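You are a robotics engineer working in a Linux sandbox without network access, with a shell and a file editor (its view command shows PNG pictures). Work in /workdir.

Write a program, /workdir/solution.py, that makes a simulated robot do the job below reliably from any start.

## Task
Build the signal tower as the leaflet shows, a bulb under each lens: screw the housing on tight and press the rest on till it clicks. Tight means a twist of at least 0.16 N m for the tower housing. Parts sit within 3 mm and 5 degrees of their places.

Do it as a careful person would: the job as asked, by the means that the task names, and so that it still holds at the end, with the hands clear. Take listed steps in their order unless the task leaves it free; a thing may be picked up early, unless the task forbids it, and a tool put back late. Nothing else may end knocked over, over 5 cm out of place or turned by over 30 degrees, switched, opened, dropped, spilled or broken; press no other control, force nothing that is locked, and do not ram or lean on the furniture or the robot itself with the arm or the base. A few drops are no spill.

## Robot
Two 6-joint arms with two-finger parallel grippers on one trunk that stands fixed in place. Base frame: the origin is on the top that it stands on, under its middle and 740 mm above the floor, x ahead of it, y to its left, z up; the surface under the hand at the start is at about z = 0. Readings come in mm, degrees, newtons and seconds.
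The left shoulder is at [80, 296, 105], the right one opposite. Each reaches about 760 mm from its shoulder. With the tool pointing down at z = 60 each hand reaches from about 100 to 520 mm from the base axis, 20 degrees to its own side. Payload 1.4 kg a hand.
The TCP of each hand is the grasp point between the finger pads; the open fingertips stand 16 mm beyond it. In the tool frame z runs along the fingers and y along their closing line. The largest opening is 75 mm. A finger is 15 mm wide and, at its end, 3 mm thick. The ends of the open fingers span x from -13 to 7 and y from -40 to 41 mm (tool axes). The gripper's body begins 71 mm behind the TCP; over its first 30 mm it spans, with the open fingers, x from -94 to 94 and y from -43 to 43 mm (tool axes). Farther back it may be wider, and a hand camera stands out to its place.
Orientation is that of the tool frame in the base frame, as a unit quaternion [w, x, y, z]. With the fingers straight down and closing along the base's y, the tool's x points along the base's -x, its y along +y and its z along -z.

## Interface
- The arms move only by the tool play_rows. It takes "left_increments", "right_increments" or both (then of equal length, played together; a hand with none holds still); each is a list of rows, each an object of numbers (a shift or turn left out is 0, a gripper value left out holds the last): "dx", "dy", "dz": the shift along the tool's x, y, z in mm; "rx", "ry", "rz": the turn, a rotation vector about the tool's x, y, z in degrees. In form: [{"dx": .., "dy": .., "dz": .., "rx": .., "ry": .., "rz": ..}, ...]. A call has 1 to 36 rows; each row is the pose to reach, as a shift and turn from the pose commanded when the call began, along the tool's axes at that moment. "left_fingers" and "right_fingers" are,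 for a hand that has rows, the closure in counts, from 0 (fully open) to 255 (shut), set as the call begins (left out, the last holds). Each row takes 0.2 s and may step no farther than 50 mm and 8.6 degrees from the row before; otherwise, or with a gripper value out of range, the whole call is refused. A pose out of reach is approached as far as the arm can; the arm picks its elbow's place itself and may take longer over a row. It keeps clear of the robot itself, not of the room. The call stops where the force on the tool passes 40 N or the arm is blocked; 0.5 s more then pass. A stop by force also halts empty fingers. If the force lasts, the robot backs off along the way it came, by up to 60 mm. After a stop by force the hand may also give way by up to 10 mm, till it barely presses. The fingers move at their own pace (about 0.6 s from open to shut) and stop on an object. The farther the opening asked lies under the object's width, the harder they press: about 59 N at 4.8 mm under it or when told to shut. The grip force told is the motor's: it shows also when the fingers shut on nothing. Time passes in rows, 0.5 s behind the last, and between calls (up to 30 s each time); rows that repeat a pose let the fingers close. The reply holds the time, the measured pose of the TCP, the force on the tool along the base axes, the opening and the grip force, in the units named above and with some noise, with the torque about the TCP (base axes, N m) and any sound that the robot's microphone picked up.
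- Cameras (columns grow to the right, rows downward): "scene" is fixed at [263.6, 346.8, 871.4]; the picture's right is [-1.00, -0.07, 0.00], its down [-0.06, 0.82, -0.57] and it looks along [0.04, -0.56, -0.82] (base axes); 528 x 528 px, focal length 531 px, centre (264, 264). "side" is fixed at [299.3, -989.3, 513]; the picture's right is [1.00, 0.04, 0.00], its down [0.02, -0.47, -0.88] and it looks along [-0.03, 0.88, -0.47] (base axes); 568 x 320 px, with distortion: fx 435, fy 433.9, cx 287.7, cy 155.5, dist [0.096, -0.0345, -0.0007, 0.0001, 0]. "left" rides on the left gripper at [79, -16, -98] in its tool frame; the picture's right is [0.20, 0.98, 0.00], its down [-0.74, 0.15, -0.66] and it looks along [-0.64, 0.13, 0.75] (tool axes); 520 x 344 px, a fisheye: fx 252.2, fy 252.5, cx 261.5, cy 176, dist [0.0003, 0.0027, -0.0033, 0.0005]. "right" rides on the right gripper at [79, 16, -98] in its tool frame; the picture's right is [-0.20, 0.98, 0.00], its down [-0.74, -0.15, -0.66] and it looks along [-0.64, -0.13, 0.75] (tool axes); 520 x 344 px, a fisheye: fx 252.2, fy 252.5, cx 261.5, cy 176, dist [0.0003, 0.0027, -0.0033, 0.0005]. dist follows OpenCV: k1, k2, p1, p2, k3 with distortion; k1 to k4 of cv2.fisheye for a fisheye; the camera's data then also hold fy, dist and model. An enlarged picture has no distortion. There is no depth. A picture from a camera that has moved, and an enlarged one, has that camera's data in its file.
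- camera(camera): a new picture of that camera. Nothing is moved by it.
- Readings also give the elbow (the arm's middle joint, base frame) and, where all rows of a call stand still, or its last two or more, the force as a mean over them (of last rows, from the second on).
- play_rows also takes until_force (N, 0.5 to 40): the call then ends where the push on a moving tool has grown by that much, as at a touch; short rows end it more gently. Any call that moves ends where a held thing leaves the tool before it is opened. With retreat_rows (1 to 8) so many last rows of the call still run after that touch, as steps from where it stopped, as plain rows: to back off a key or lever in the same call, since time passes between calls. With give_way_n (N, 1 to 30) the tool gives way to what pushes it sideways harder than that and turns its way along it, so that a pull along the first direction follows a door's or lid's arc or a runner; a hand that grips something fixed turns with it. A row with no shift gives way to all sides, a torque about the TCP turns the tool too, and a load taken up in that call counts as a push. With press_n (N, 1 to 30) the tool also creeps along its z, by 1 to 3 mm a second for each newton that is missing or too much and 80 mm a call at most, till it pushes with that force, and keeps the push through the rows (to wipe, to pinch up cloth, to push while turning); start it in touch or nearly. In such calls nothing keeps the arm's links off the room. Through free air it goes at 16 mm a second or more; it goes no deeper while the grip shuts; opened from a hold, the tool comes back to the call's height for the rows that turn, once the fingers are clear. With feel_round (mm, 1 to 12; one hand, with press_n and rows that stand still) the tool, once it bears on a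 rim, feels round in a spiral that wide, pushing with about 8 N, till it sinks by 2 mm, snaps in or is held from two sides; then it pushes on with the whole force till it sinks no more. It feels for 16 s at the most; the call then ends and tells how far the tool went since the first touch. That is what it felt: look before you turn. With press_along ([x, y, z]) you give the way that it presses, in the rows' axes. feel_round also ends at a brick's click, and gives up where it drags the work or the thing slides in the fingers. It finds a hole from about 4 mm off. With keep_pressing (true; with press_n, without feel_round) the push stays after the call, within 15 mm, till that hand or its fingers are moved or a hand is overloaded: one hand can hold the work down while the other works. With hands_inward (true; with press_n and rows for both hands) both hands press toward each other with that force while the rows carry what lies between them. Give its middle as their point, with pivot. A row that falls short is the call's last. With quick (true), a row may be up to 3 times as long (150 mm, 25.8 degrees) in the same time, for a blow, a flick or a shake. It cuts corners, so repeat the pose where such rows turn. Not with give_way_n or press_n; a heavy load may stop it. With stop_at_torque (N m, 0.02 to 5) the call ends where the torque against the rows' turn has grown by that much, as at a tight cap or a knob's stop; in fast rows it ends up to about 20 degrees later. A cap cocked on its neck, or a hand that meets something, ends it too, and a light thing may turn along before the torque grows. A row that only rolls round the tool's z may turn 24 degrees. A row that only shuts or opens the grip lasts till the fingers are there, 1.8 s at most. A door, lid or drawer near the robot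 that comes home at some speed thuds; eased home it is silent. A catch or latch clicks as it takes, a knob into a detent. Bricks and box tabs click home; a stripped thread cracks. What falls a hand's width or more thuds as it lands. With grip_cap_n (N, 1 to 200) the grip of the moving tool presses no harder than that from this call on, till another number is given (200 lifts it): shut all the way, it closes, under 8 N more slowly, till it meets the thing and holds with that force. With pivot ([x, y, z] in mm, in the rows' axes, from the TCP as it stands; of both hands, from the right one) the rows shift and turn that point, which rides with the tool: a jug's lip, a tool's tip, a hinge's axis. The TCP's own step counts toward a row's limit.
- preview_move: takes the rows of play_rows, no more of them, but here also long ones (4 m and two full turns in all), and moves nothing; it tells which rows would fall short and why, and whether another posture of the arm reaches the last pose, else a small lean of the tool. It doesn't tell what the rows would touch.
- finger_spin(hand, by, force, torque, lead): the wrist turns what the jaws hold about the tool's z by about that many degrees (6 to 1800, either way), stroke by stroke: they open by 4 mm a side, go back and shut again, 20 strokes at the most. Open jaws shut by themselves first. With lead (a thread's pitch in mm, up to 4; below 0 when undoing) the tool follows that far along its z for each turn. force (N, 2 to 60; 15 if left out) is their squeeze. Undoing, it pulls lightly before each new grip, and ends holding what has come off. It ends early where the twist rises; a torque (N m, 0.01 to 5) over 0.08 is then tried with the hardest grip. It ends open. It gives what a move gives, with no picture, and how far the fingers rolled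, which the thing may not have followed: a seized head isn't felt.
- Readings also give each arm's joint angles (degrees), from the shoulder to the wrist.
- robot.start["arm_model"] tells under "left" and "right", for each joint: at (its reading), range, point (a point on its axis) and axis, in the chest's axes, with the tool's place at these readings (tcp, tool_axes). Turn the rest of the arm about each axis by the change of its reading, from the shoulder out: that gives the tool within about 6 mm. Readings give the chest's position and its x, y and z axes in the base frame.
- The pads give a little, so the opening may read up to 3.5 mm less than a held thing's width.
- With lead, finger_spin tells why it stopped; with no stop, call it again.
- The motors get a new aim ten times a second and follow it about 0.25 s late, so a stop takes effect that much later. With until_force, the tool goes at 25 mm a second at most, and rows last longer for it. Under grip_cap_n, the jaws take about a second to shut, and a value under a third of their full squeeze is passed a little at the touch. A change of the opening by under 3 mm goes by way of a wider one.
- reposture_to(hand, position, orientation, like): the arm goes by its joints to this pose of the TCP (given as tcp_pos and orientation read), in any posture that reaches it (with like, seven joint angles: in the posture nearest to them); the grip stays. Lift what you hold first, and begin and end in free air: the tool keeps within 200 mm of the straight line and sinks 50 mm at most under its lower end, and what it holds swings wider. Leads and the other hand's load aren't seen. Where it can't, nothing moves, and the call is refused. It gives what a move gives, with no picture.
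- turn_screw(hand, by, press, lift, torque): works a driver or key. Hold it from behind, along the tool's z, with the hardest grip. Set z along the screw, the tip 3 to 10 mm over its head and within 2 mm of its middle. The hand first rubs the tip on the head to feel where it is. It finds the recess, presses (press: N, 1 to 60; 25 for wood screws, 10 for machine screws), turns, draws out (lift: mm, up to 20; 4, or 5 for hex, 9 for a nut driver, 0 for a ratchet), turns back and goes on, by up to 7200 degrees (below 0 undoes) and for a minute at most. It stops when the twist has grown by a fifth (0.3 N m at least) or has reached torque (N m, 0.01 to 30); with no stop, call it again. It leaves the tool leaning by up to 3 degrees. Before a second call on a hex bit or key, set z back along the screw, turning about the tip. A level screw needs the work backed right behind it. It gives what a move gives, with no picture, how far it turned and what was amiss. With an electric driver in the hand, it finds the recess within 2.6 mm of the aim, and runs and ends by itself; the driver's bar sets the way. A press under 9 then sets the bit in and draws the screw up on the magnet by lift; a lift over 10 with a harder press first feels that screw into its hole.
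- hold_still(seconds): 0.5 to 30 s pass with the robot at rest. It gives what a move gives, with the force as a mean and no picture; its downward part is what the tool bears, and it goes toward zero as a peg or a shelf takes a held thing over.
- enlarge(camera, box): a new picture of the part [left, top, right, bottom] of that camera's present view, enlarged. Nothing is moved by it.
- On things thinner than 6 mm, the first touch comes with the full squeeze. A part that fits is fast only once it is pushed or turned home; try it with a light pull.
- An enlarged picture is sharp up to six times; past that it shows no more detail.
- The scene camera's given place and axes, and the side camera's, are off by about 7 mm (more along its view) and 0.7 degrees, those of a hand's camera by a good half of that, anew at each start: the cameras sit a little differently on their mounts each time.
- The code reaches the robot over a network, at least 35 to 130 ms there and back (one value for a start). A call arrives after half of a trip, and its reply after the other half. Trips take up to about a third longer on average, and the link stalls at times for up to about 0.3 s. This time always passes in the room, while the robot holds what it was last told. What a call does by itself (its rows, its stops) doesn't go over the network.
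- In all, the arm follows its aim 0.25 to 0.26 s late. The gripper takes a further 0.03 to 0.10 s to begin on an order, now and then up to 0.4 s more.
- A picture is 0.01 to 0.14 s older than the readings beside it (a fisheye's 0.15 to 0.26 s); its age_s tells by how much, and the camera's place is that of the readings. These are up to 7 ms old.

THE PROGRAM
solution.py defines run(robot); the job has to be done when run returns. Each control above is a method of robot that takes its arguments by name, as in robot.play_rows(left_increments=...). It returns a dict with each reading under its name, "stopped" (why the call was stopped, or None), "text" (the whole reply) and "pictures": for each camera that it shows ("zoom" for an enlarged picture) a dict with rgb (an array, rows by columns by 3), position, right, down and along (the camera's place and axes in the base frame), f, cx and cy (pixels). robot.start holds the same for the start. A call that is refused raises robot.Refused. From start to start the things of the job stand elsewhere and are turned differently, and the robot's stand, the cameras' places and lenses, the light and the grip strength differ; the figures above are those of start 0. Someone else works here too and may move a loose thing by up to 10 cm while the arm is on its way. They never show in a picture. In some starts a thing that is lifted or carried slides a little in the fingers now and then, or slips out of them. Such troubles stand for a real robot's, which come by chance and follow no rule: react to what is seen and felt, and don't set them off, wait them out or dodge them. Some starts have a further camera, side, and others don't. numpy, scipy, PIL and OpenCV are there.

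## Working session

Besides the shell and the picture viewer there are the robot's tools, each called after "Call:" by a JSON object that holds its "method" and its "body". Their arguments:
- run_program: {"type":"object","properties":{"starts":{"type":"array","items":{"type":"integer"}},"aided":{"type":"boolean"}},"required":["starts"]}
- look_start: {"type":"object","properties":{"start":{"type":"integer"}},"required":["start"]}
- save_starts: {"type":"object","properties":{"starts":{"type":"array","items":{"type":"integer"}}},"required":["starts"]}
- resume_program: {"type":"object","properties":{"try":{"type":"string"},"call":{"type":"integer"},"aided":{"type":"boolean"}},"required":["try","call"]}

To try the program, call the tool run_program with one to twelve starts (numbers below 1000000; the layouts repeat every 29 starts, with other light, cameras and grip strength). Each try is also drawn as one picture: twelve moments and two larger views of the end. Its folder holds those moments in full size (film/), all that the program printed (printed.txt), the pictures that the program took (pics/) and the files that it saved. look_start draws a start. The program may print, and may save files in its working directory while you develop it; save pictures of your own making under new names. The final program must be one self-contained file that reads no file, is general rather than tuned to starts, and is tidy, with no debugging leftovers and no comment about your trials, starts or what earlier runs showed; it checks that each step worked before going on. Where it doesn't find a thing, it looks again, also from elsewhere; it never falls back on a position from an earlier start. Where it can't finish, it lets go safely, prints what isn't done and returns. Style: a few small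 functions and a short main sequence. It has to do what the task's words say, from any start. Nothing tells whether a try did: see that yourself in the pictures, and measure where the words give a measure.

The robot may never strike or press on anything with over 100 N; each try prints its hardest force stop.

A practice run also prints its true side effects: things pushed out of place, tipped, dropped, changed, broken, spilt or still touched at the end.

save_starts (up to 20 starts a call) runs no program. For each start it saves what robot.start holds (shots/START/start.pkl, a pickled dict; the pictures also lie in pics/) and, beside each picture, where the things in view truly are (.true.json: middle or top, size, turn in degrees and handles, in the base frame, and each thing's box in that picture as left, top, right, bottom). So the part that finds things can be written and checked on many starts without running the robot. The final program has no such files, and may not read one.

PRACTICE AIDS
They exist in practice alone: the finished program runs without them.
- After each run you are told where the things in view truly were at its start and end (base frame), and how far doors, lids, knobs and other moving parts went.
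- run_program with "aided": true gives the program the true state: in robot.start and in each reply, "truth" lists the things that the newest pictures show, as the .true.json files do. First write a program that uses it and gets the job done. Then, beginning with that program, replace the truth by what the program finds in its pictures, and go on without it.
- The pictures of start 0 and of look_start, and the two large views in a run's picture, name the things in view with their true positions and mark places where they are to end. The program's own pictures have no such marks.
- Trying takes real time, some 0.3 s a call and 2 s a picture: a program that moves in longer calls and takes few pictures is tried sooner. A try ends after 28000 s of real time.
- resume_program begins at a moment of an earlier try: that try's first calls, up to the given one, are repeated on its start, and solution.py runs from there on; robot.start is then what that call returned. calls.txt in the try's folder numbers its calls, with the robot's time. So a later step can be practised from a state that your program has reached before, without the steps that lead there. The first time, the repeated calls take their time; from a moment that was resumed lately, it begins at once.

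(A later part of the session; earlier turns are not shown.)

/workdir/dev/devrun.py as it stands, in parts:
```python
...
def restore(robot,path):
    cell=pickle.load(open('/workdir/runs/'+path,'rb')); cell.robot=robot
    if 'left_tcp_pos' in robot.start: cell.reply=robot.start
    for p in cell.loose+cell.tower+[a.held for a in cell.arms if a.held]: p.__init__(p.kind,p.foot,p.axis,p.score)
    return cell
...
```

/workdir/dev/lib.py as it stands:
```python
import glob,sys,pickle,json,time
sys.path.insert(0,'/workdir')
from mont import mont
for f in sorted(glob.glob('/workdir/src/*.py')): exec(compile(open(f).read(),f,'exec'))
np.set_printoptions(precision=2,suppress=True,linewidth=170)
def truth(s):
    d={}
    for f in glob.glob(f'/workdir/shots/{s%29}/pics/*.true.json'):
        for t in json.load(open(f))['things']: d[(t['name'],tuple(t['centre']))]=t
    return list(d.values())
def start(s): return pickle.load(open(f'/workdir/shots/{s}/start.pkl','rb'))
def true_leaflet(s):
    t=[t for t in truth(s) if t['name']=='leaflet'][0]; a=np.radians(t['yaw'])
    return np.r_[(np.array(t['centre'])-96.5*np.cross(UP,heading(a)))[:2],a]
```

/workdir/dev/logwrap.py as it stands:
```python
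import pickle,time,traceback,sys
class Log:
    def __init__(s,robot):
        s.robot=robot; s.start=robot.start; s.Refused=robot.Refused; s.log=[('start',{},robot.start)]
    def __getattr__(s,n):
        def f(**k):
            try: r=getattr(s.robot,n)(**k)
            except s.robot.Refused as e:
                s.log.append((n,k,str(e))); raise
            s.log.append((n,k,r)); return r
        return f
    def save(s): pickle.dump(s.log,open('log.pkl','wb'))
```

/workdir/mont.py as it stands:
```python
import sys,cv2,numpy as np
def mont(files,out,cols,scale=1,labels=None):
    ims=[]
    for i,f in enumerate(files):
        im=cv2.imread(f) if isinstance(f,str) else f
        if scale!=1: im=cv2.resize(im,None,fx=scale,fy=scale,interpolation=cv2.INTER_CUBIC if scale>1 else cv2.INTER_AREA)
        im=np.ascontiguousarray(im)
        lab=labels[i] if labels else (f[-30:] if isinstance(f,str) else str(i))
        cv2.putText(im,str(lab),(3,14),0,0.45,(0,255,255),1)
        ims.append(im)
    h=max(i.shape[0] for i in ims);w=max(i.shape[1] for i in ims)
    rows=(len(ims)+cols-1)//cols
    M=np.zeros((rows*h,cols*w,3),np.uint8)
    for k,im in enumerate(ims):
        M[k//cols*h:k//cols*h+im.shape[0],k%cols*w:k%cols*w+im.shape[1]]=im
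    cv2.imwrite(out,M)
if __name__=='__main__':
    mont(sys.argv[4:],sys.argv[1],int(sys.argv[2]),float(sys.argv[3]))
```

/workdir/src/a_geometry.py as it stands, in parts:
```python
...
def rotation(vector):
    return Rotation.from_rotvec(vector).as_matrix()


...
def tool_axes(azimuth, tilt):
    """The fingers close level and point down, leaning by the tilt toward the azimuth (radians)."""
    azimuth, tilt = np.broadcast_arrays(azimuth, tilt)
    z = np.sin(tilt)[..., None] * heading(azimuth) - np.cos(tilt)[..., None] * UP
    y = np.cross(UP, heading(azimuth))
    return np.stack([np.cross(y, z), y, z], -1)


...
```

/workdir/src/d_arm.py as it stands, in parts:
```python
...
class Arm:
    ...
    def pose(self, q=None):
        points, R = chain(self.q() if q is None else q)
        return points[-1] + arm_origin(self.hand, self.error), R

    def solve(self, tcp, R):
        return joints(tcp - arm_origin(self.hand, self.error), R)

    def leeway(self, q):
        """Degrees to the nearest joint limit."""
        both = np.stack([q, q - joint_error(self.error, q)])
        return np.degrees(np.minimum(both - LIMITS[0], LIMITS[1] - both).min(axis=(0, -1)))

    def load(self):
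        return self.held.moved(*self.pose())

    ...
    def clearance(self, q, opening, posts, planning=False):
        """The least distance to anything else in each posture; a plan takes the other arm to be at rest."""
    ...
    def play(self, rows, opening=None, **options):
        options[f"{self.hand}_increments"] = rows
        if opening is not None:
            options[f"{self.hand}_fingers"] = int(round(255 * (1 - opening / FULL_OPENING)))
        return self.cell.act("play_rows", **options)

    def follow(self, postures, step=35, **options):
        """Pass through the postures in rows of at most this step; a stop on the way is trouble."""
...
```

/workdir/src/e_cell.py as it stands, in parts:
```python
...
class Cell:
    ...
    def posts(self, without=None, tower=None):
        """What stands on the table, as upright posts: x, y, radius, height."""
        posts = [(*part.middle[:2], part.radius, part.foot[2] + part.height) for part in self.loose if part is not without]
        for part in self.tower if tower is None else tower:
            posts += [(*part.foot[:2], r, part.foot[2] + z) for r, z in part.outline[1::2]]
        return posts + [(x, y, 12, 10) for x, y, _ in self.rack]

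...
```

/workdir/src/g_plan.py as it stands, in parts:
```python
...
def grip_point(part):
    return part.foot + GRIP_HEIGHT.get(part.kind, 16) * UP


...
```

View /workdir/v/a.png

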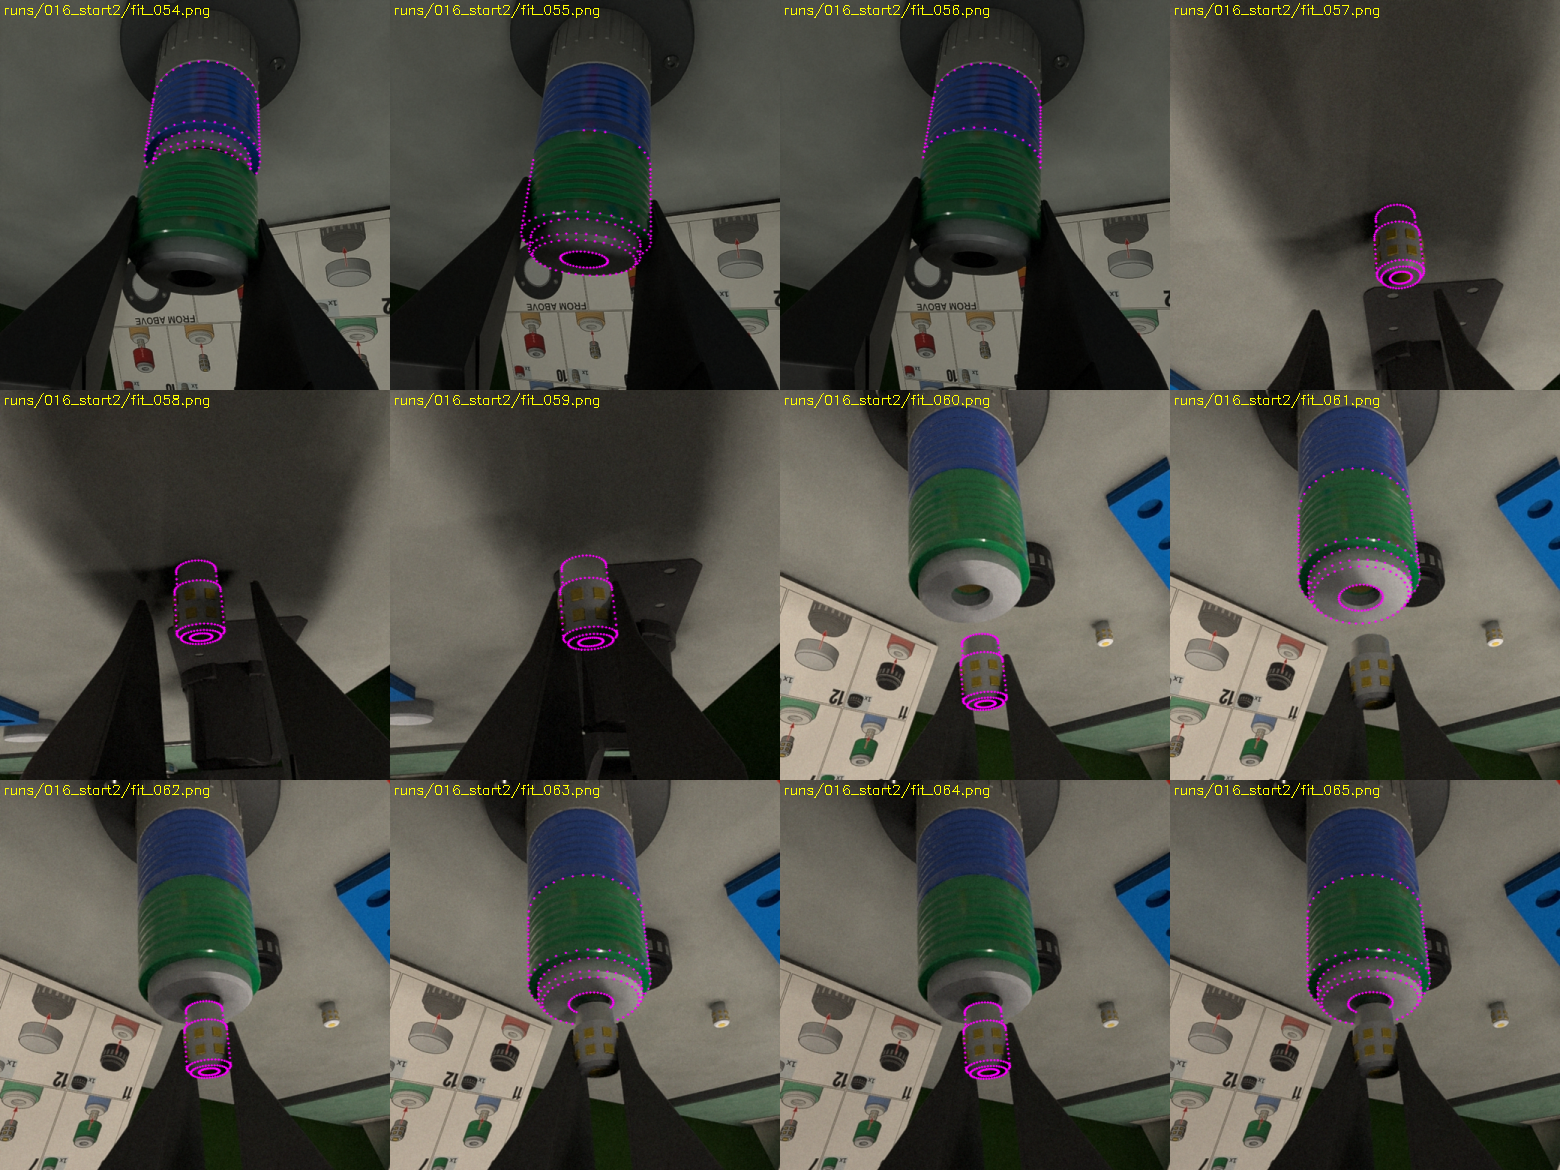

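```bash
cd /workdir && ls runs/016_start14/fit_*.png | tail -22 | head -20 | tr '\n' ' '; python3 mont.py v/a.png 4 0.75 $(ls runs/016_start14/fit_*.png | tail -22 | head -16)
```

```text
runs/016_start14/fit_114.png runs/016_start14/fit_115.png runs/016_start14/fit_116.png runs/016_start14/fit_117.png runs/016_start14/fit_118.png runs/016_start14/fit_119.png runs/016_start14/fit_120.png runs/016_start14/fit_121.png runs/016_start14/fit_122.png runs/016_start14/fit_123.png runs/016_start14/fit_124.png runs/016_start14/fit_125.png runs/016_start14/fit_126.png runs/016_start14/fit_127.png runs/016_start14/fit_128.png runs/016_start14/fit_129.png runs/016_start14/fit_130.png runs/016_start14/fit_131.png runs/016_start14/fit_132.png runs/016_start14/fit_133.png 
```

View /workdir/v/a.png

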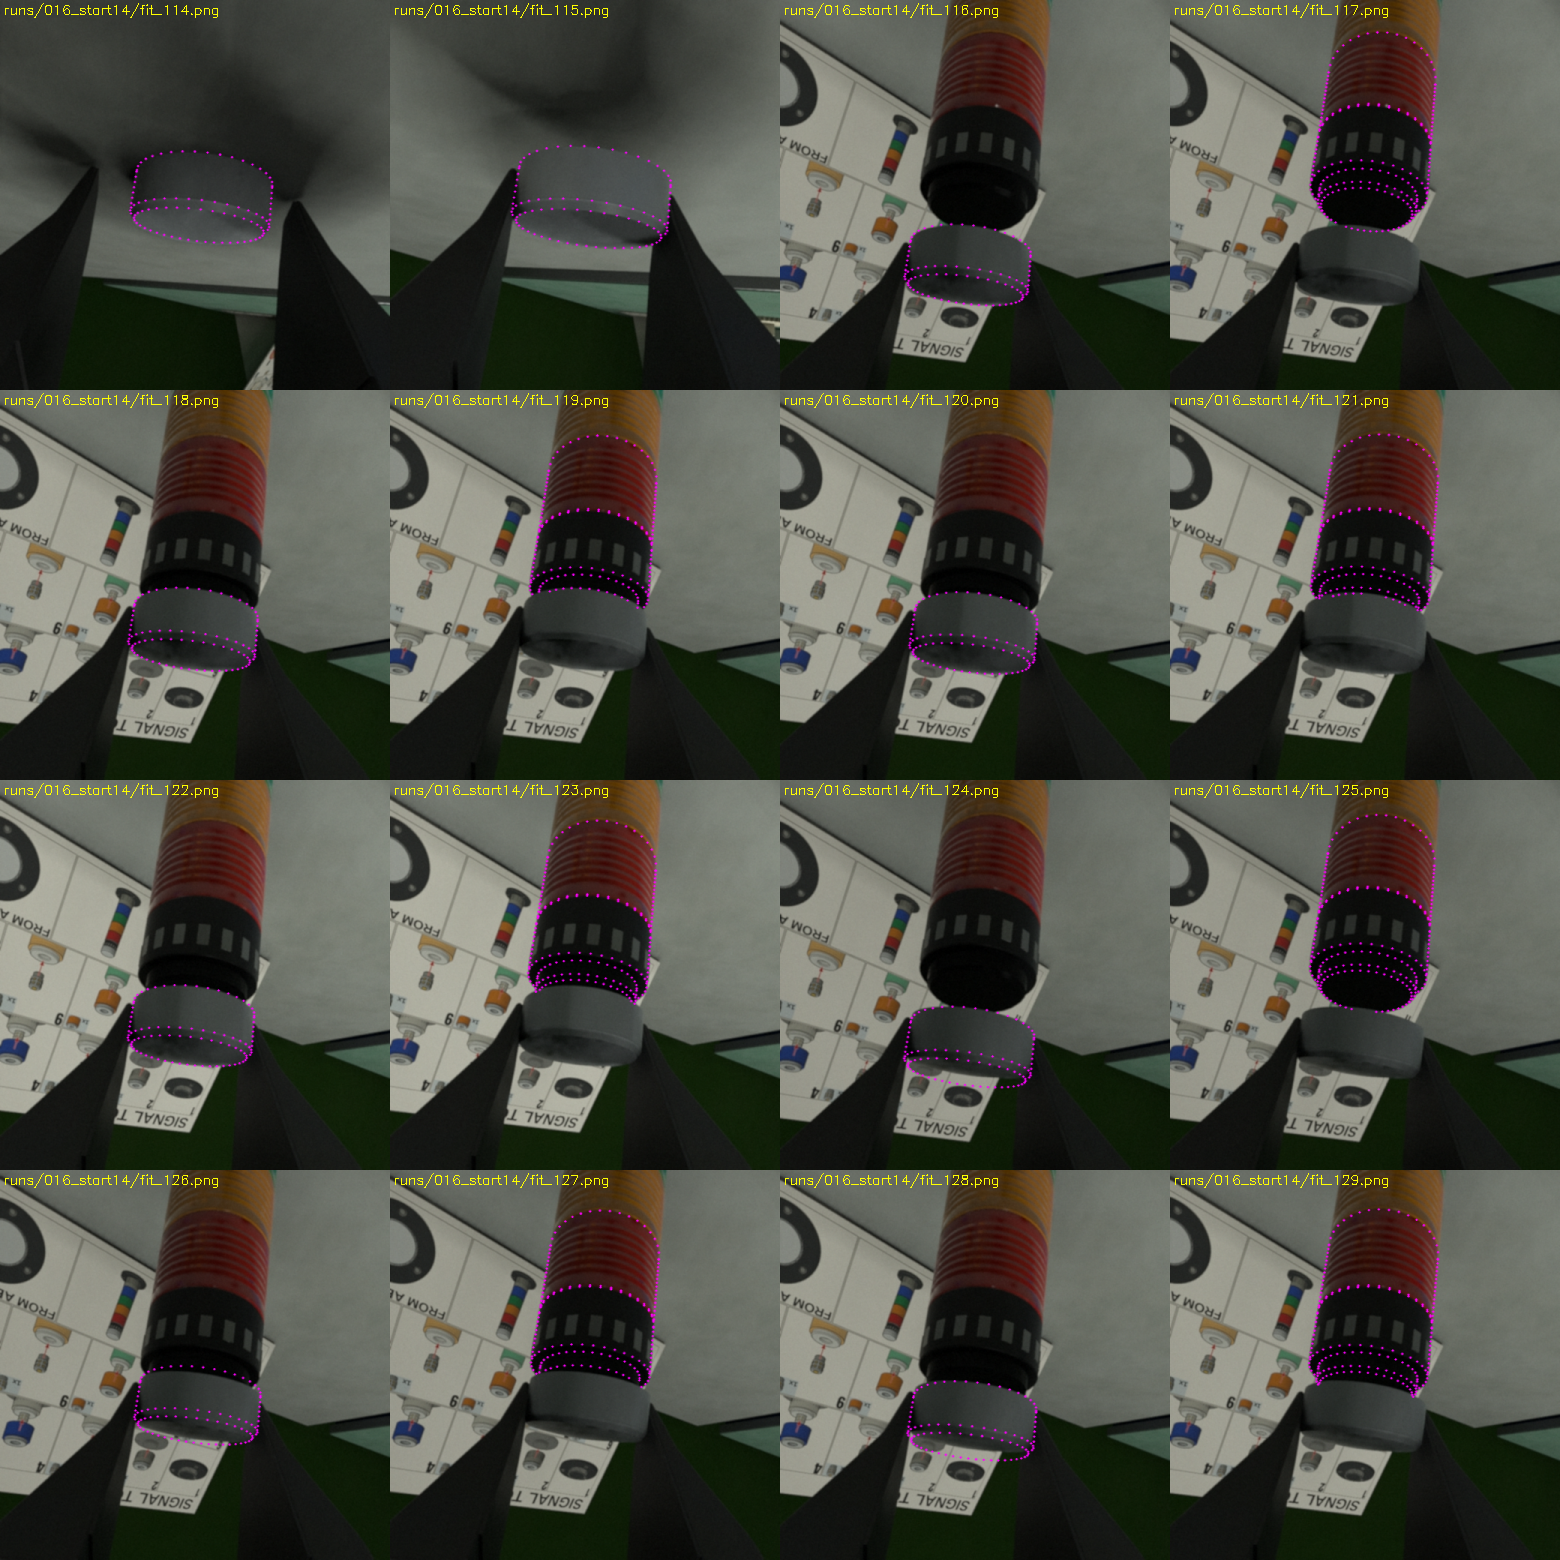

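```bash
cd /workdir && cat dev/t15.py; python3 dev/t15.py runs/016_start14/log.pkl left | sed -n 20,140p | cut -c1-170
```

```text
from lib import *
L=pickle.load(open(sys.argv[1],'rb')); h=sys.argv[2]
prev=None
for i,(n,k,r) in enumerate(L):
    if isinstance(r,dict) and h+'_tcp_pos' in r:
        p=np.array(r[h+'_tcp_pos']); R=Rotation.from_quat(np.roll(r[h+'_orientation'],-1)).as_matrix(); q=np.array(r[h+'_joint angles'])
        if n=='play_rows' and prev is not None and h+'_increments' in k:
            row=k[h+'_increments'][-1]; d=prev[1]@[row.get(a,0) for a in('dx','dy','dz')]; w=prev[1]@[row.get(a,0) for a in('rx','ry','rz')]
            print(i,len(k[h+'_increments']),'cmd',d.round(1),w.round(1),'got',(p-prev[0]).round(1),Rotation.from_matrix(R@prev[1].T).as_rotvec(degrees=True).round(1),'dq',np.delete(q-prev[2],2).round(1),r[h+'_force'])
        prev=p,R,q
    else: print(i,n)
36 enlarge
37 3 cmd [0. 0. 0.] [0. 0. 0.] got [-0.4  0.5 -0.3] [0.2 0.2 0.1] dq [-0.1  0.1  0.   0.1  0.1  0.1] [-0.7, 0.1, -0.1]
38 5 cmd [ 0.3 -0.1 43. ] [ 0.  0. -0.] got [ 2.3 -0.4 42.2] [-0.1 -0.3  0. ] dq [ 0.1 -2.8 -7.4  9.9  0.   0. ] [-0.1, 0.1, -0.5]
39 enlarge
40 7 cmd [102.  -31.5 -10.4] [ -0.3  -0.1 -10.2] got [100.6 -31.1  -8.9] [-0.4  0.  -9.7] dq [  2.5  23.1 -24.9   1.8   0.   -7.1] [0.0, 0.7, 1.0]
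41 enlarge
42 4 cmd [  0.8  -1.8 -10.9] [ 0.1 -0.3 -0. ] got [  0.9  -1.9 -11.2] [ 0.1 -0.5 -0.3] dq [ 0.4  0.5  1.9 -2.7  0.2  0. ] [-0.1, -0.5, 0.2]
43 enlarge
44 12 cmd [0. 0. 0.] [0. 0. 0.] got [  0.1   0.1 -10.9] [-0.1  0.  -0.1] dq [ 0.   0.5  1.8 -2.5 -0.1 -0.1] [1.9, -0.1, 3.8]
45 enlarge
47 3 cmd [0. 0. 0.] [0. 0. 0.] got [0. 0. 0.] [0. 0. 0.] dq [0. 0. 0. 0. 0. 0.] [0.7, -0.1, 0.2]
48 5 cmd [ 0.2 -0.  42.9] [0. 0. 0.] got [-1.1 -0.4 41.2] [-0.1  0.1  0.1] dq [ 0.1 -2.5 -6.3  8.9  0.   0.3] [0.5, -0.7, -0.4]
49 13 cmd [ 88.5  78.6 -15.3] [ -1.4 -25.  -47.7] got [ 88.1  79.7 -13. ] [ -1.1 -25.1 -47.2] dq [-11.1  -1.    3.3 -24.1  -7.2 -57.5] [-0.2, -0.2, 0.8]
50 enlarge
51 6 cmd [  0.3  -0.8 -34.2] [-0.2  0.2 -0.6] got [  0.3  -0.9 -34.6] [-0.1  0.5 -0.4] dq [ 0.   2.6  4.7 -6.8 -0.4 -0.4] [0.3, -0.5, 0.8]
52 enlarge
53 3 cmd [0. 0. 0.] [0. 0. 0.] got [ 0.  -0.7 -0.2] [-0.1 -0.  -0.4] dq [ 0.2  0.1 -0.1  0.   0.1 -0.1] [-1.7, -1.8, 0.2]
54 4 cmd [ 0.1  0.  31.9] [-0.  0.  0.] got [ 0.8  1.2 31. ] [0.1 0.1 0. ] dq [-0.1 -1.8 -4.9  6.8  0.  -0.2] [0.1, -0.2, -0.6]
55 enlarge
56 8 cmd [-95.4 -76.3  32.9] [1.  0.4 0.1] got [-96.1 -76.3  34.9] [ 0.5  0.1 -0.2] dq [ 15.4 -20.2  15.3   3.5   5.3  14.4] [-1.0, -0.4, -0.9]
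57 enlarge
58 4 cmd [  1.8  -1.5 -10.9] [ 0.5  0.4 -0. ] got [  1.6  -1.9 -10.9] [ 0.4  0.6 -0.3] dq [ 0.4  1.4  1.  -1.7  0.3  0.1] [0.3, 0.6, 0.6]
59 enlarge
60 12 cmd [0. 0. 0.] [0. 0. 0.] got [  1.7   0.3 -13.6] [ 0.2 -0.6  0.1] dq [ 0.1  0.4  2.8 -3.9  0.4  0. ] [-1.5, 1.6, 9.7]
61 enlarge
62 3 cmd [0. 0. 0.] [0. 0. 0.] got [-0.5  1.  -2.1] [0.3 0.2 0.3] dq [ 0.   0.2  0.3 -0.2  0.3  0.1] [0.3, 0.5, 4.0]
63 4 cmd [ 0.2 -0.1 32. ] [-0. -0.  0.] got [-0.5 -0.4 29.3] [-0.1  0.1 -0. ] dq [ 0.  -1.3 -5.5  6.9 -0.1  0.1] [-0.2, -0.8, -1.7]
64 13 cmd [-141.2 -156.4  -21. ] [ -0.9  -0.3 -39.7] got [-141.2 -158.9  -16.8] [ -1.3  -0.2 -39.5] dq [41.9 -3.7  7.6 -4.8 -0.1  2.6] [-0.6, 0.0, 0.3]
65 enlarge
66 3 cmd [ 0.6  2.7 -3.7] [ 0.3 -0.3 -0.2] got [-0.3  3.2 -4.9] [ 0.5 -0.2 -0.3] dq [ 0.  -0.1  1.1 -0.7  0.3 -0.5] [0.2, -0.4, 0.5]
67 7 cmd [  0.8  -0.3 -45.8] [-0.2 -0.1  0.1] got [  0.4   0.7 -45.3] [-0.3 -0.4 -0. ] dq [ -0.1   3.    8.2 -11.5   0.   -0.1] [-0.5, 0.1, 0.3]
68 enlarge
69 3 cmd [0. 0. 0.] [0. 0. 0.] got [ 0.3  0.5 -0.9] [0.2 0.2 0.1] dq [-0.1  0.1  0.1 -0.1  0.  -0.1] [0.6, -1.0, 1.4]
70 5 cmd [ 0.2 -0.2 47. ] [-0. -0.  0.] got [ 2.   0.3 45.5] [-0.3  0.   0.1] dq [-0.5 -3.4 -7.8 10.9 -0.1 -0.2] [0.3, 0.3, -0.6]
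71 enlarge
72 11 cmd [138.3 154.4  36.6] [ 0.5 -0.4 39.8] got [135.  154.5  39.1] [ 0.4 -0.5 40.2] dq [-41.    1.9 -10.8   8.9   0.1  -1. ] [-0.3, 0.5, -0.9]
73 enlarge
74 6 cmd [  2.1  -0.1 -31.9] [ 0.2  0.  -0. ] got [  3.7  -0.9 -32. ] [ 0.1  0.3 -0.2] dq [ 0.   2.1  5.3 -7.1  0.  -0.2] [-0.8, 0.1, 0.0]
75 enlarge
76 3 cmd [-1.8  1.1  1. ] [ 0.2 -0.2 -0. ] got [-1.2 -0.2  0.7] [ 0.4 -0.4 -0.1] dq [ 0.3 -0.5  0.4 -0.2  0.4  0. ] [1.2, 0.4, -0.4]
77 enlarge
78 12 cmd [0. 0. 0.] [0. 0. 0.] got [  1.1   0.3 -13.2] [-0.1 -0.6 -0.1] dq [-0.1  0.4  2.8 -3.7  0.  -0.2] [1.0, 2.3, 7.7]
79 enlarge
80 3 cmd [0. 0. 0.] [0. 0. 0.] got [-1.1 -0.3 -2.1] [ 0.1  0.4 -0.1] dq [0.2 0.3 0.  0.1 0.  0. ] [-0.1, 0.0, 0.6]
81 5 cmd [ 0.2 -0.1 47. ] [-0. -0. -0.] got [ 0.9  0.6 44.5] [0.  0.1 0.1] dq [-0.2 -1.4 -8.8 10.4  0.   0. ] [0.0, -0.2, -0.6]
82 14 cmd [258.1  45.7 -51.8] [-1.7 -5.5 20.1] got [256.2  44.1 -48.1] [-1.8 -5.5 19.9] dq [-11.6  55.3 -67.    5.8   2.4   7.9] [-1.7, 1.1, 0.0]
83 enlarge
84 3 cmd [-0.4  0.2 -4.1] [0.2 0.1 0.3] got [-0.7  0.5 -5.9] [0.3 0.2 0.2] dq [ 0.1 -0.2  1.6 -1.3  0.4  0.1] [0.7, 0.5, 0.9]
85 6 cmd [  0.3  -0.3 -30.2] [-0.1 -0.1  0.1] got [  0.4  -0.1 -30.2] [-0.2 -0.5  0.2] dq [ 0.  -0.7  8.3 -7.9 -0.1  0.3] [0.9, -0.1, 0.3]
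86 enlarge
87 3 cmd [0. 0. 0.] [0. 0. 0.] got [1.2 0.1 2.2] [ 0.  -0.1  0. ] dq [-0.1  0.1 -0.7  0.4  0.  -0.1] [-2.0, -0.1, 0.5]
88 4 cmd [ 0.2 -0.  32. ] [-0. -0. -0.] got [ 0.3 -0.3 31.3] [-0.   0.1 -0. ] dq [ 0.1  0.9 -8.8  8.   0.   0. ] [0.4, -0.1, 0.0]
89 enlarge
90 12 cmd [-258.3  -44.1   67.6] [ -0.7  -0.8 -20.1] got [-256.7  -43.2   65.6] [ -0.5  -0.6 -19.6] dq [ 10.3 -61.4  70.   -9.   -4.4  -8.1] [1.5, -0.6, 0.3]
91 enlarge
92 3 cmd [-2.4 -0.9 -8. ] [ 0.4 -0.1 -0. ] got [-3.5 -0.8 -8. ] [-0.   0.1 -0.4] dq [ 0.3 -0.6  2.3 -1.6  0.   0. ] [0.1, -0.6, 0.3]
93 enlarge
94 3 cmd [ 1.9 -0.1  0.2] [-0.2  0.3  0. ] got [ 1.  -0.9 -0.2] [ 0.   0.1 -0. ] dq [ 0.1  0.4 -0.3  0.   0.   0.1] [-1.5, 0.7, -0.3]
95 enlarge
96 3 cmd [ 1.1  0.7 -0.2] [ 0.2 -0.3 -0. ] got [0.7 0.8 0.3] [-0.1 -0.2  0.2] dq [-0.2  0.   0.  -0.1  0.   0. ] [0.3, -1.1, -0.1]
97 enlarge
98 12 cmd [0. 0. 0.] [0. 0. 0.] got [  1.5  -0.5 -14. ] [ 0.  -1.  -0.2] dq [ 0.2 -0.2  3.6 -4.4  0.3  0. ] [-3.3, 1.5, 13.4]
99 enlarge
100 3 cmd [0. 0. 0.] [0. 0. 0.] got [-1.3 -0.4 -3.1] [ 0.2  0.6 -0.1] dq [0.2 0.3 0.3 0.  0.1 0. ] [-0.1, 0.3, 0.3]
101 4 cmd [ 0.2 -0.  32. ] [-0. -0.  0.] got [ 0.8  0.1 30.3] [-0.  -0.1  0. ] dq [ 0.  -0.5 -6.4  6.8  0.   0. ] [-0.8, 0.5, -1.1]
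102 13 cmd [153.1  11.4 -55.3] [  1.9   6.3 -10.1] got [152.8  11.7 -55.3] [ 1.9  6.4 -9.6] dq [ -7.2  40.9 -38.5   6.2  -5.8 -15.9] [-1.7, 0.5, 0.4]
103 enlarge
104 7 cmd [ -1.1   1.  -47.2] [-0.1 -0.  -0.5] got [ -1.9   0.1 -46.2] [-0.1  0.3 -0.8] dq [ 0.   1.6  8.1 -9.3 -0.5 -0.7] [0.6, -0.8, 1.1]
105 enlarge
106 3 cmd [0. 0. 0.] [0. 0. 0.] got [ 0.5 -0.3 -0.6] [ 0.2 -0.3 -0.1] dq [ 0.1 -0.1  0.4 -0.5  0.2  0. ] [-1.1, -0.1, 0.2]
107 5 cmd [ 0.3 -0.  47. ] [-0. -0.  0.] got [ 0.1  0.4 44.4] [-0.   0.4 -0. ] dq [-0.1 -1.3 -8.3  9.8  0.   0. ] [-1.0, 0.5, -0.3]
108 enlarge
109 13 cmd [-156.2  -11.1   74.2] [ 1.3  0.6 10.3] got [-157.2   -7.6   73.2] [ 1.2  0.5 10.6] dq [  6.8 -35.1  27.7   6.5   6.4  16.3] [0.8, 0.2, 0.1]
110 enlarge
111 3 cmd [ 6.4 -4.  -4.9] [ 0.1 -0.9 -0. ] got [ 5.2 -4.7 -3.6] [-0.1 -0.6 -0.7] dq [ 0.7  0.6  0.3 -1.8  0.1  0. ] [0.3, 0.4, -0.6]
112 5 cmd [  1.1   0.8 -29. ] [ 0.2 -0.3 -0. ] got [  1.4  -0.7 -28.1] [ 0.3 -0.3 -0. ] dq [ 0.3  0.3  6.1 -6.5  0.4  0. ] [0.7, 0.4, 0.4]
113 enlarge
114 3 cmd [ 0.7  1.7 -1.1] [ 0. -0. -0.] got [ 0.6  1.3 -0.3] [-0.   0.   0.2] dq [-0.3  0.   0.1 -0.2  0.   0. ] [0.4, 0.3, 0.6]
115 enlarge
116 3 cmd [ 0.3  1.8 -0.7] [ 0.1 -0.1 -0. ] got [-0.1  2.1 -2. ] [ 0.2 -0.   0.3] dq [-0.3  0.   0.5 -0.3  0.1 -0.1] [-0.7, -0.4, -0.6]
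117 enlarge
118 12 cmd [0. 0. 0.] [0. 0. 0.] got [-0.2 -0.6 -9.7] [-0.2 -0.4  0. ] dq [ 0.1 -0.3  2.5 -2.8 -0.1  0. ] [-0.2, 0.7, 7.5]
119 enlarge
120 3 cmd [0. 0. 0.] [0. 0. 0.] got [-0.2  0.1 -0.8] [ 0.1  0.1 -0.1] dq [0.1 0.2 0.  0.  0.2 0. ] [-0.5, -0.4, 0.8]
121 5 cmd [ 0.3 -0.1 47. ] [-0. -0.  0.] got [ 2.7 -0.9 45.1] [-0.2 -0.5 -0.1] dq [  0.1  -0.2 -10.    9.7   0.    0. ] [-1.1, -0.1, -1.3]
122 13 cmd [255.8 100.  -88.8] [-1.6 -4.9 20.1] got [251.1 102.9 -87.3] [-1.2 -4.5 20.7] dq [-17.7  55.2 -58.1  -1.7   0.4   3.1] [-2.7, -0.4, 0.3]
123 enlarge
124 3 cmd [ 4.  -5.1 -1.3] [-0.2 -0.5 -0.5] got [ 5.3 -5.3 -1.5] [-0.1 -0.6 -0.6] dq [ 0.4  0.7 -0.9 -0.7 -0.1 -0.2] [-1.0, -0.2, -0.2]
125 6 cmd [ -1.5   0.1 -31.8] [-0.1  0.1  0.1] got [ -0.1  -0.3 -32.2] [ 0.  -0.1  0. ] dq [ 0.1 -0.6  8.6 -8.   0.   0. ] [0.4, -0.2, 0.7]
126 3 cmd [-1.4  0.4  0.4] [-0.1  0.3  0.1] got [-1.3  0.7 -1.2] [-0.2  0.2 -0.1] dq [-0.2 -0.1  0.3  0.1 -0.2  0.1] [1.6, 1.0, 1.0]
127 3 cmd [-0.1 -0.3  1.6] [0.1 0.  0.1] got [ 0.9 -0.1  1.1] [ 0.  -0.2  0. ] dq [ 0.1  0.1 -0.3  0.1  0.   0. ] [-0.3, 0.1, -0.2]
128 enlarge
129 3 cmd [0. 0. 0.] [0. 0. 0.] got [-0.2 -0.6  0.4] [0.1 0.1 0. ] dq [0.1 0.  0.  0.  0.  0. ] [-0.6, -0.4, 0.1]
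130 4 cmd [ 0.2  0.  32. ] [ 0. -0.  0.] got [ 0.7  0.4 31.8] [0. 0. 0.] dq [-0.1  0.9 -9.   8.2  0.   0. ] [-0.5, 0.6, -0.3]
131 enlarge
132 13 cmd [-259.9  -98.2  100.9] [  0.   -0.4 -19.9] got [-261.6  -97.1  101.8] [ -0.3   0.3 -20. ] dq [ 16.5 -61.7  62.5  -0.6  -1.7  -3.1] [1.6, -0.2, 0.5]
133 enlarge
134 4 cmd [  1.3  -1.  -11.1] [-0.2 -0.9 -0. ] got [  0.7  -1.6 -10.4] [-0.2 -0.8 -0.2] dq [ 0.2 -0.7  3.3 -3.4  0.   0. ] [-0.5, 0.1, -0.1]
135 enlarge
136 12 cmd [0. 0. 0.] [0. 0. 0.] got [  2.    0.4 -14.2] [ 0.  -1.3  0.1] dq [ 0.1 -0.7  4.2 -4.7  0.4  0. ] [-2.1, 1.9, 12.5]
137 enlarge
138 3 cmd [0. 0. 0.] [0. 0. 0.] got [ 0.  -0.9 -2.3] [-0.1  0.5 -0.2] dq [ 0.1  0.3  0.   0.  -0.2  0. ] [-0.3, 0.2, 4.4]
139 4 cmd [ 0.3 -0.1 32. ] [-0. -0.  0.] got [-0.9 -0.2 30.7] [0.1 0.1 0. ] dq [ 0.   0.4 -7.3  7.2  0.   0.1] [-0.3, -0.2, -1.1]
140 10 cmd [ -24.3 -144.6  -89.6] [  0.8   1.3 -19.6] got [ -25.  -145.9  -90. ] [  0.5   1.8 -19.4] dq [ 25.4  13.6   7.  -19.1   2.3   5.4] [0.2, 0.6, 0.5]
141 enlarge
142 7 cmd [  0.8   1.9 -46.5] [ 0.2 -0.5 -0.2] got [  0.5   1.8 -45.6] [ 0.1 -0.4  0.1] dq [ -0.1   3.1   7.5 -11.    0.3   0. ] [-0.1, 0.9, 0.7]
143 enlarge
144 3 cmd [0. 0. 0.] [0. 0. 0.] got [ 0.4  0.2 -0.1] [ 0.  -0.3 -0.1] dq [ 0.  -0.1  0.2 -0.3  0.2 -0.2] [0.3, 0.0, 3.2]
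145 5 cmd [ 0.3 -0.3 47. ] [-0. -0.  0.] got [ 1.4  0.  43.9] [0.  0.1 0.1] dq [-0.1 -3.1 -7.2 10.5 -0.1 -0.1] [0.4, 1.1, -1.4]
146 enlarge
147 11 cmd [ 23.2 145.2 107.7] [ 0.2 -0.2 19.7] got [ 21.3 147.  109. ] [ 0.4 -0.5 19.7] dq [-25.2 -12.4 -12.8  25.2  -1.9  -5.2] [0.8, -0.4, 1.0]
148 enlarge
149 3 cmd [ 2.9 -1.3 -4.7] [-0.3 -0.4  0. ] got [ 3.3 -1.7 -3.5] [-0.1 -0.1 -0.3] dq [ 0.2  0.5  0.5 -1.1  0.1  0.1] [-0.8, 0.4, 0.8]
150 5 cmd [ -0.6   0.4 -28.9] [-0.2 -0.2  0. ] got [ -0.2   0.1 -28.9] [-0.3  0.   0.2] dq [-0.3 -0.7  7.2 -6.5 -0.4  0. ] [1.5, 0.3, -0.2]
151 enlarge
152 12 cmd [0. 0. 0.] [0. 0. 0.] got [ -0.5   0.2 -11.2] [-0.1 -0.6  0. ] dq [ 0.  -0.7  3.3 -3.2  0.1  0. ] [-3.4, 1.5, 9.0]
153 enlarge
154 3 cmd [0. 0. 0.] [0. 0. 0.] got [-0.6 -0.2 -2.1] [ 0.1  0.3 -0.1] dq [ 0.2  0.1  0.3 -0.2  0.  -0.1] [-0.2, 0.1, 0.9]
155 5 cmd [ 0.4 -0.1 47. ] [-0. -0.  0.] got [ 1.5  0.3 46.2] [-0.1 -0.7  0. ] dq [ -0.2   0.6 -10.9   9.7   0.   -0.1] [-0.5, -0.2, -1.0]
156 16 cmd [  18.1  276.  -122.3] [-0.8  1.3 50.2] got [  18.2  275.  -122.2] [-0.6  1.7 49.9] dq [-47.5  16.1  11.4 -26.1   0.6   2.3] [-0.4, -0.1, 0.4]
157 enlarge
```

```bash
cd /workdir && cat dev/lib.py; python3 - <<'E'
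import pickle,numpy as np
for s,c in ((14,46),(2,54)):
    L=pickle.load(open(f'runs/016_start{s}/log.pkl','rb'))
    for i in (c-2,c):
        n,k,r=L[i]; print(n,{a:b for a,b in k.items() if 'incr' not in a}); print([x for x in r.keys()]); print('\n'.join(l for l in r['text'].split('\n') if not l.startswith(('right','chest'))))
    print(L[c-1][2].get('truth'))
E
```

```text
import glob,sys,pickle,json,time
sys.path.insert(0,'/workdir')
from mont import mont
for f in sorted(glob.glob('/workdir/src/*.py')): exec(compile(open(f).read(),f,'exec'))
np.set_printoptions(precision=2,suppress=True,linewidth=170)
def truth(s):
    d={}
    for f in glob.glob(f'/workdir/shots/{s%29}/pics/*.true.json'):
        for t in json.load(open(f))['things']: d[(t['name'],tuple(t['centre']))]=t
    return list(d.values())
def start(s): return pickle.load(open(f'/workdir/shots/{s}/start.pkl','rb'))
def true_leaflet(s):
    t=[t for t in truth(s) if t['name']=='leaflet'][0]; a=np.radians(t['yaw'])
    return np.r_[(np.array(t['centre'])-96.5*np.cross(UP,heading(a)))[:2],a]
play_rows {'press_n': 5, 'press_along': [0.0036391957160351947, -0.004768079812844123, 0.9999820106729114]}
['stopped', 'text', 't', 'left_tcp_pos', 'left_orientation', 'left_force', 'left_mean force', 'left_ft_torque', 'left_opening', 'left_gripper_force', 'left_joint angles', 'left_elbow', 'right_tcp_pos', 'right_orientation', 'right_force', 'right_mean force', 'right_ft_torque', 'right_opening', 'right_gripper_force', 'right_joint angles', 'right_elbow', "left joints allow a turn about the tool's z of", 'chest position', 'chest axes', 'truth', 'pictures']
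t: 131.2
left_tcp_pos: [353.4, 213.9, 44.0]
left_orientation: [-0.022, 0.156, 0.987, -0.014]
left_force: [1.9, -0.1, 3.8]
left_mean force: [1.18, 0.32, 2.78]
left_ft_torque: [-0.08, 0.05, -0.04]
left_opening: 48.4
left_gripper_force: 53.0
left_joint angles: [15.7, 21.4, 0.0, 98.1, 62.7, 88.1, -2.3]
left_elbow: [171.9, 268.0, 351.2]
left joints allow a turn about the tool's z of: [120.0, -120.0]
finger_spin {'hand': 'left', 'by': 900, 'lead': 2, 'torque': 0.3, 'force': 25}
['stopped', 'text', 't', 'left_tcp_pos', 'left_orientation', 'left_force', 'left_mean force', 'left_ft_torque', 'left_opening', 'left_gripper_force', 'left_joint angles', 'left_elbow', 'right_tcp_pos', 'right_orientation', 'right_force', 'right_mean force', 'right_ft_torque', 'right_opening', 'right_gripper_force', 'right_joint angles', 'right_elbow', 'chest position', 'chest axes', 'fingers rolled', 'strokes', 'truth', 'pictures']
t: 197.2
left_tcp_pos: [354.6, 213.6, 29.8]
left_orientation: [-0.033, -0.26, 0.965, -0.002]
left_force: [0.5, -0.5, 0.2]
left_mean force: [0.22, -0.19, 0.57]
left_ft_torque: [0.01, 0.0, -0.02]
left_opening: 74.2
left_gripper_force: 0.1
left_joint angles: [10.0, 21.1, 0.0, 102.3, 59.9, 88.1, 40.1]
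left_elbow: [173.0, 280.0, 350.8]
fingers rolled: 719.0
strokes: 7
stopped: the twist at the wrist rose to the torque asked for
[{'name': 'tower housing', 'centre': [354.0, 212.0, 33.0], 'size': [50.0, 50.0, 41.0], 'yaw': -13.0, 'tilt': 0, 'foot_top_z': [12.0, 53.0]}, {'name': 'led bulb', 'centre': [610.0, 313.0, 13.0], 'size': [17.0, 17.0, 26.0], 'yaw': -157.0, 'tilt': 0, 'foot_top_z': [0.0, 26.0]}, {'name': 'lens', 'centre': [207.0, 48.0, 21.0], 'size': [50.0, 50.0, 41.0], 'yaw': 125.0, 'tilt': 0, 'foot_top_z': [0.0, 41.0]}, {'name': 'led bulb', 'centre': [445.0, 291.0, 13.0], 'size': [17.0, 17.0, 26.0], 'yaw': 76.0, 'tilt': 0, 'foot_top_z': [0.0, 26.0]}, {'name': 'lens', 'centre': [503.0, 223.0, 21.0], 'size': [50.0, 50.0, 41.0], 'yaw': -176.0, 'tilt': 0, 'foot_top_z': [0.0, 41.0]}, {'name': 'led bulb', 'centre': [370.0, 498.0, 13.0], 'size': [17.0, 17.0, 26.0], 'yaw': -165.0, 'tilt': 0, 'foot_top_z': [0.0, 26.0]}, {'name': 'lens', 'centre': [327.0, 60.0, 21.0], 'size': [50.0, 50.0, 41.0], 'yaw': 72.0, 'tilt': 0, 'foot_top_z': [0.0, 41.0]}, {'name': 'led bulb', 'centre': [608.0, 258.0, 13.0], 'size': [17.0, 17.0, 26.0], 'yaw': -22.0, 'tilt': 0, 'foot_top_z': [0.0, 26.0]}, {'name': 'lens', 'centre': [694.0, 341.0, 21.0], 'size': [50.0, 50.0, 41.0], 'yaw': 160.0, 'tilt': 0, 'foot_top_z': [0.0, 41.0]}, {'name': 'buzzer', 'centre': [264.0, 366.0, 16.0], 'size': [50.0, 50.0, 31.0], 'yaw': 177.0, 'tilt': 0, 'foot_top_z': [0.0, 31.0]}, {'name': 'tower cap', 'centre': [639.0, 413.0, 10.0], 'size': [50.0, 50.0, 19.0], 'yaw': -175.0, 'tilt': 0, 'foot_top_z': [0.0, 19.0]}, {'name': 'leaflet', 'centre': [590.0, 37.0, 133.0], 'size': [420.0, 193.0, 265.0], 'yaw': -138.0, 'tilt': 0, 'foot_top_z': [0.0, 265.0]}]
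play_rows {'press_n': 5, 'press_along': [-0.0034949045951867034, 0.007725365332015596, 0.9999640515400328]}
['stopped', 'text', 't', 'left_tcp_pos', 'left_orientation', 'left_force', 'left_mean force', 'left_ft_torque', 'left_opening', 'left_gripper_force', 'left_joint angles', 'left_elbow', 'right_tcp_pos', 'right_orientation', 'right_force', 'right_mean force', 'right_ft_torque', 'right_opening', 'right_gripper_force', 'right_joint angles', 'right_elbow', "left joints allow a turn about the tool's z of", 'chest position', 'chest axes', 'truth', 'pictures']
t: 152.6
left_tcp_pos: [307.4, 103.5, 46.2]
left_orientation: [-0.002, 0.357, 0.934, 0.027]
left_force: [3.0, -1.9, 6.6]
left_mean force: [1.05, -0.98, 2.83]
left_ft_torque: [0.06, 0.1, 0.0]
left_opening: 48.6
left_gripper_force: 50.2
left_joint angles: [40.2, 22.5, 0.0, 95.9, 62.8, 92.9, -1.7]
left_elbow: [152.1, 221.9, 349.0]
left joints allow a turn about the tool's z of: [120.0, -120.0]
finger_spin {'hand': 'left', 'by': 900, 'lead': 2, 'torque': 0.3, 'force': 25}
['stopped', 'text', 't', 'left_tcp_pos', 'left_orientation', 'left_force', 'left_mean force', 'left_ft_torque', 'left_opening', 'left_gripper_force', 'left_joint angles', 'left_elbow', 'right_tcp_pos', 'right_orientation', 'right_force', 'right_mean force', 'right_ft_torque', 'right_opening', 'right_gripper_force', 'right_joint angles', 'right_elbow', 'chest position', 'chest axes', 'fingers rolled', 'strokes', 'truth', 'pictures']
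t: 222.2
left_tcp_pos: [306.2, 102.6, 59.1]
left_orientation: [-0.002, 0.416, 0.908, 0.049]
left_force: [-0.5, 0.6, 0.0]
left_mean force: [-0.16, 0.52, 0.1]
left_ft_torque: [0.01, 0.0, 0.01]
left_opening: 74.5
left_gripper_force: 0.3
left_joint angles: [42.4, 22.2, 0.0, 93.6, 66.1, 95.2, -6.7]
left_elbow: [148.1, 219.0, 348.9]
fingers rolled: 769.0
strokes: 7
stopped: the twist at the wrist rose to the torque asked for
[{'name': 'tower housing', 'centre': [300.0, 100.0, 33.0], 'size': [50.0, 50.0, 41.0], 'yaw': 144.0, 'tilt': 0, 'foot_top_z': [12.0, 53.0]}, {'name': 'led bulb', 'centre': [294.0, 9.0, 13.0], 'size': [17.0, 17.0, 26.0], 'yaw': 64.0, 'tilt': 0, 'foot_top_z': [0.0, 26.0]}, {'name': 'lens', 'centre': [301.0, -148.0, 21.0], 'size': [50.0, 50.0, 41.0], 'yaw': -161.0, 'tilt': 0, 'foot_top_z': [0.0, 41.0]}, {'name': 'led bulb', 'centre': [407.0, 133.0, 13.0], 'size': [17.0, 17.0, 26.0], 'yaw': -80.0, 'tilt': 0, 'foot_top_z': [0.0, 26.0]}, {'name': 'lens', 'centre': [174.0, 452.0, 21.0], 'size': [50.0, 50.0, 41.0], 'yaw': 77.0, 'tilt': 0, 'foot_top_z': [0.0, 41.0]}, {'name': 'led bulb', 'centre': [350.0, 374.0, 13.0], 'size': [17.0, 17.0, 26.0], 'yaw': 67.0, 'tilt': 0, 'foot_top_z': [0.0, 26.0]}, {'name': 'lens', 'centre': [179.0, -169.0, 21.0], 'size': [50.0, 50.0, 41.0], 'yaw': 53.0, 'tilt': 0, 'foot_top_z': [0.0, 41.0]}, {'name': 'led bulb', 'centre': [79.0, 150.0, 13.0], 'size': [17.0, 17.0, 26.0], 'yaw': -73.0, 'tilt': 0, 'foot_top_z': [0.0, 26.0]}, {'name': 'lens', 'centre': [196.0, 132.0, 21.0], 'size': [50.0, 50.0, 41.0], 'yaw': 90.0, 'tilt': 0, 'foot_top_z': [0.0, 41.0]}, {'name': 'buzzer', 'centre': [351.0, 224.0, 16.0], 'size': [50.0, 50.0, 31.0], 'yaw': 129.0, 'tilt': 0, 'foot_top_z': [0.0, 31.0]}, {'name': 'tower cap', 'centre': [260.0, 445.0, 10.0],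 'size': [50.0, 50.0, 19.0], 'yaw': 12.0, 'tilt': 0, 'foot_top_z': [0.0, 19.0]}, {'name': 'leaflet', 'centre': [588.0, 49.0, 133.0], 'size': [420.0, 193.0, 265.0], 'yaw': -94.0, 'tilt': 0, 'foot_top_z': [0.0, 265.0]}]
```

```bash
cd /workdir && cat > solution.py <<'E'
import numpy as np,time
from scipy.spatial.transform import Rotation
def run(robot):
    def st(r):
        R=Rotation.from_quat(np.roll(r['left_orientation'],-1)).as_matrix()
        print(r['t'],r['left_tcp_pos'],round(np.degrees(np.arctan2(R[1,1],R[0,1])),1),r['left_opening'],r.get('fingers rolled'),r.get('strokes'),r['stopped'],[ (t['yaw'],t['centre']) for t in robot.camera(camera='scene').get('truth',[]) if t['name']=='tower housing'])
    st(robot.hold_still(seconds=.5))
    for by in (40,80,120,200,240,200,100):
        st(robot.finger_spin(hand='left',by=by,lead=2,torque=.3,force=25))
E
```

```text
(no output)
```

Call:
{"method": "resume_program", "body": {"try": "016_start14", "call": 45, "aided": true}}

```text
start 14: the program ran to its end; ended at 253 s after 16 calls; force stops 0; side effects: none; picture: runs/017_start14/film.png
truly, at the start (base frame, mm): tower housing middle [249.0, 247.0, 21.0], turned -4.0 degrees; led bulb middle [610.0, 313.0, 13.0], turned -157.0 degrees; lens middle [207.0, 48.0, 21.0], turned 125.0 degrees; led bulb middle [445.0, 291.0, 13.0], turned 76.0 degrees; lens middle [503.0, 223.0, 21.0], turned -176.0 degrees; led bulb middle [370.0, 498.0, 13.0], turned -165.0 degrees; lens middle [296.0, 162.0, 21.0], turned 82.0 degrees; led bulb middle [608.0, 258.0, 13.0], turned -22.0 degrees; lens middle [694.0, 341.0, 21.0], turned 160.0 degrees; buzzer middle [264.0, 366.0, 16.0], turned 177.0 degrees; tower cap middle [639.0, 413.0, 10.0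], turned -175.0 degrees; leaflet middle [590.0, 37.0, 133.0], turned -138.0 degrees
truly, at the end (base frame, mm): tower housing middle [354.0, 212.0, 29.0], turned -13.0 degrees; led bulb middle [610.0, 313.0, 13.0], turned -157.0 degrees; lens middle [207.0, 48.0, 21.0], turned 125.0 degrees; led bulb middle [445.0, 291.0, 13.0], turned 76.0 degrees; lens middle [503.0, 223.0, 21.0], turned -176.0 degrees; led bulb middle [370.0, 498.0, 13.0], turned -165.0 degrees; lens middle [327.0, 60.0, 21.0], turned 72.0 degrees; led bulb middle [608.0, 258.0, 13.0], turned -22.0 degrees; lens middle [694.0, 341.0, 21.0], turned 160.0 degrees; buzzer middle [264.0, 366.0, 16.0], turned 177.0 degrees; tower cap middle [639.0, 413.0, 10.0], turned -175.0 degrees; leaflet middle [590.0, 37.0, 133.0], turned -138.0 degrees
132.5 [353.4, 213.6, 43.6] 72.1 48.4 None None None [(-13.0, [354.0, 212.0, 33.0])]
138.1 [352.8, 215.3, 42.6] 32.6 73.9 40.0 1 None [(-52.0, [354.0, 212.0, 33.0])]
153.5 [351.6, 218.0, 40.2] 13.6 73.9 80.0 2 None [(-129.0, [354.0, 212.0, 32.0])]
170.1 [352.7, 215.1, 37.7] 14.3 73.9 120.0 2 None [(112.0, [354.0, 212.0, 31.0])]
189.1 [353.6, 214.0, 35.5] -5.8 73.9 200.0 2 None [(-87.0, [354.0, 212.0, 30.0])]
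221.7 [356.0, 215.2, 31.7] 115.9 73.9 240.0 3 None [(35.0, [354.0, 212.0, 29.0])]
238.6 [354.5, 213.2, 31.2] 126.8 74.2 44.0 2 the twist at the wrist rose to the torque asked for [(-12.0, [354.0, 212.0, 29.0])]
252.8 [354.3, 213.5, 30.8] 121.5 74.2 0.0 2 the twist at the wrist rose to the torque asked for [(-13.0, [354.0, 212.0, 29.0])]
```

```bash
cd /workdir && cat > solution.py <<'E'
import sys; sys.path.insert(0,'/workdir/dev')
from devrun import *
import devrun
def run(robot):
    cell=restore(robot,'016_start14/cell_01.pkl')
    cell.act('hold_still',seconds=.5)
    arm=cell.arms[0]
    def st(tag):
        r=cell.reply; tcp,R=arm.pose()
        print(tag,r['t'],tcp+R@TIP,round(np.degrees(np.arctan2(R[1,1],R[0,1])),1),r['left_opening'],r['left_force'],r['left_ft_torque'],r['stopped'],[ (t['yaw'],t['centre']) for t in robot.camera(camera='scene').get('truth',[]) if t['name']=='tower housing'])
    st('start')
    housing=cell.tower[1]
    R=rotation(np.radians(np.arange(90,-91,-6))[:,None]*UP)@tool_axes(np.radians(-18),0.)
    q=arm.solve(grip_point(housing)+2*UP-R@TIP,R)
    print(arm.leeway(q),arm.clearance(q,75,cell.posts(tower=[])))
    for i in range(7):
        try:
            arm.follow(np.vstack([arm.q(),q[16 if i==0 else 1:]]),stop_at_torque=.25,press_n=3)
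        except Trouble as e: print(e)
        st('turn')
        arm.play([{}]*3,opening=64)
        k=np.abs(q[:,5]-arm.q()[5]).argmin()
        arm.follow(np.vstack([arm.q(),q[k::-1]]))
        arm.play([{}]*3,opening=0)
        st('back')
E
```

```text
(no output)
```

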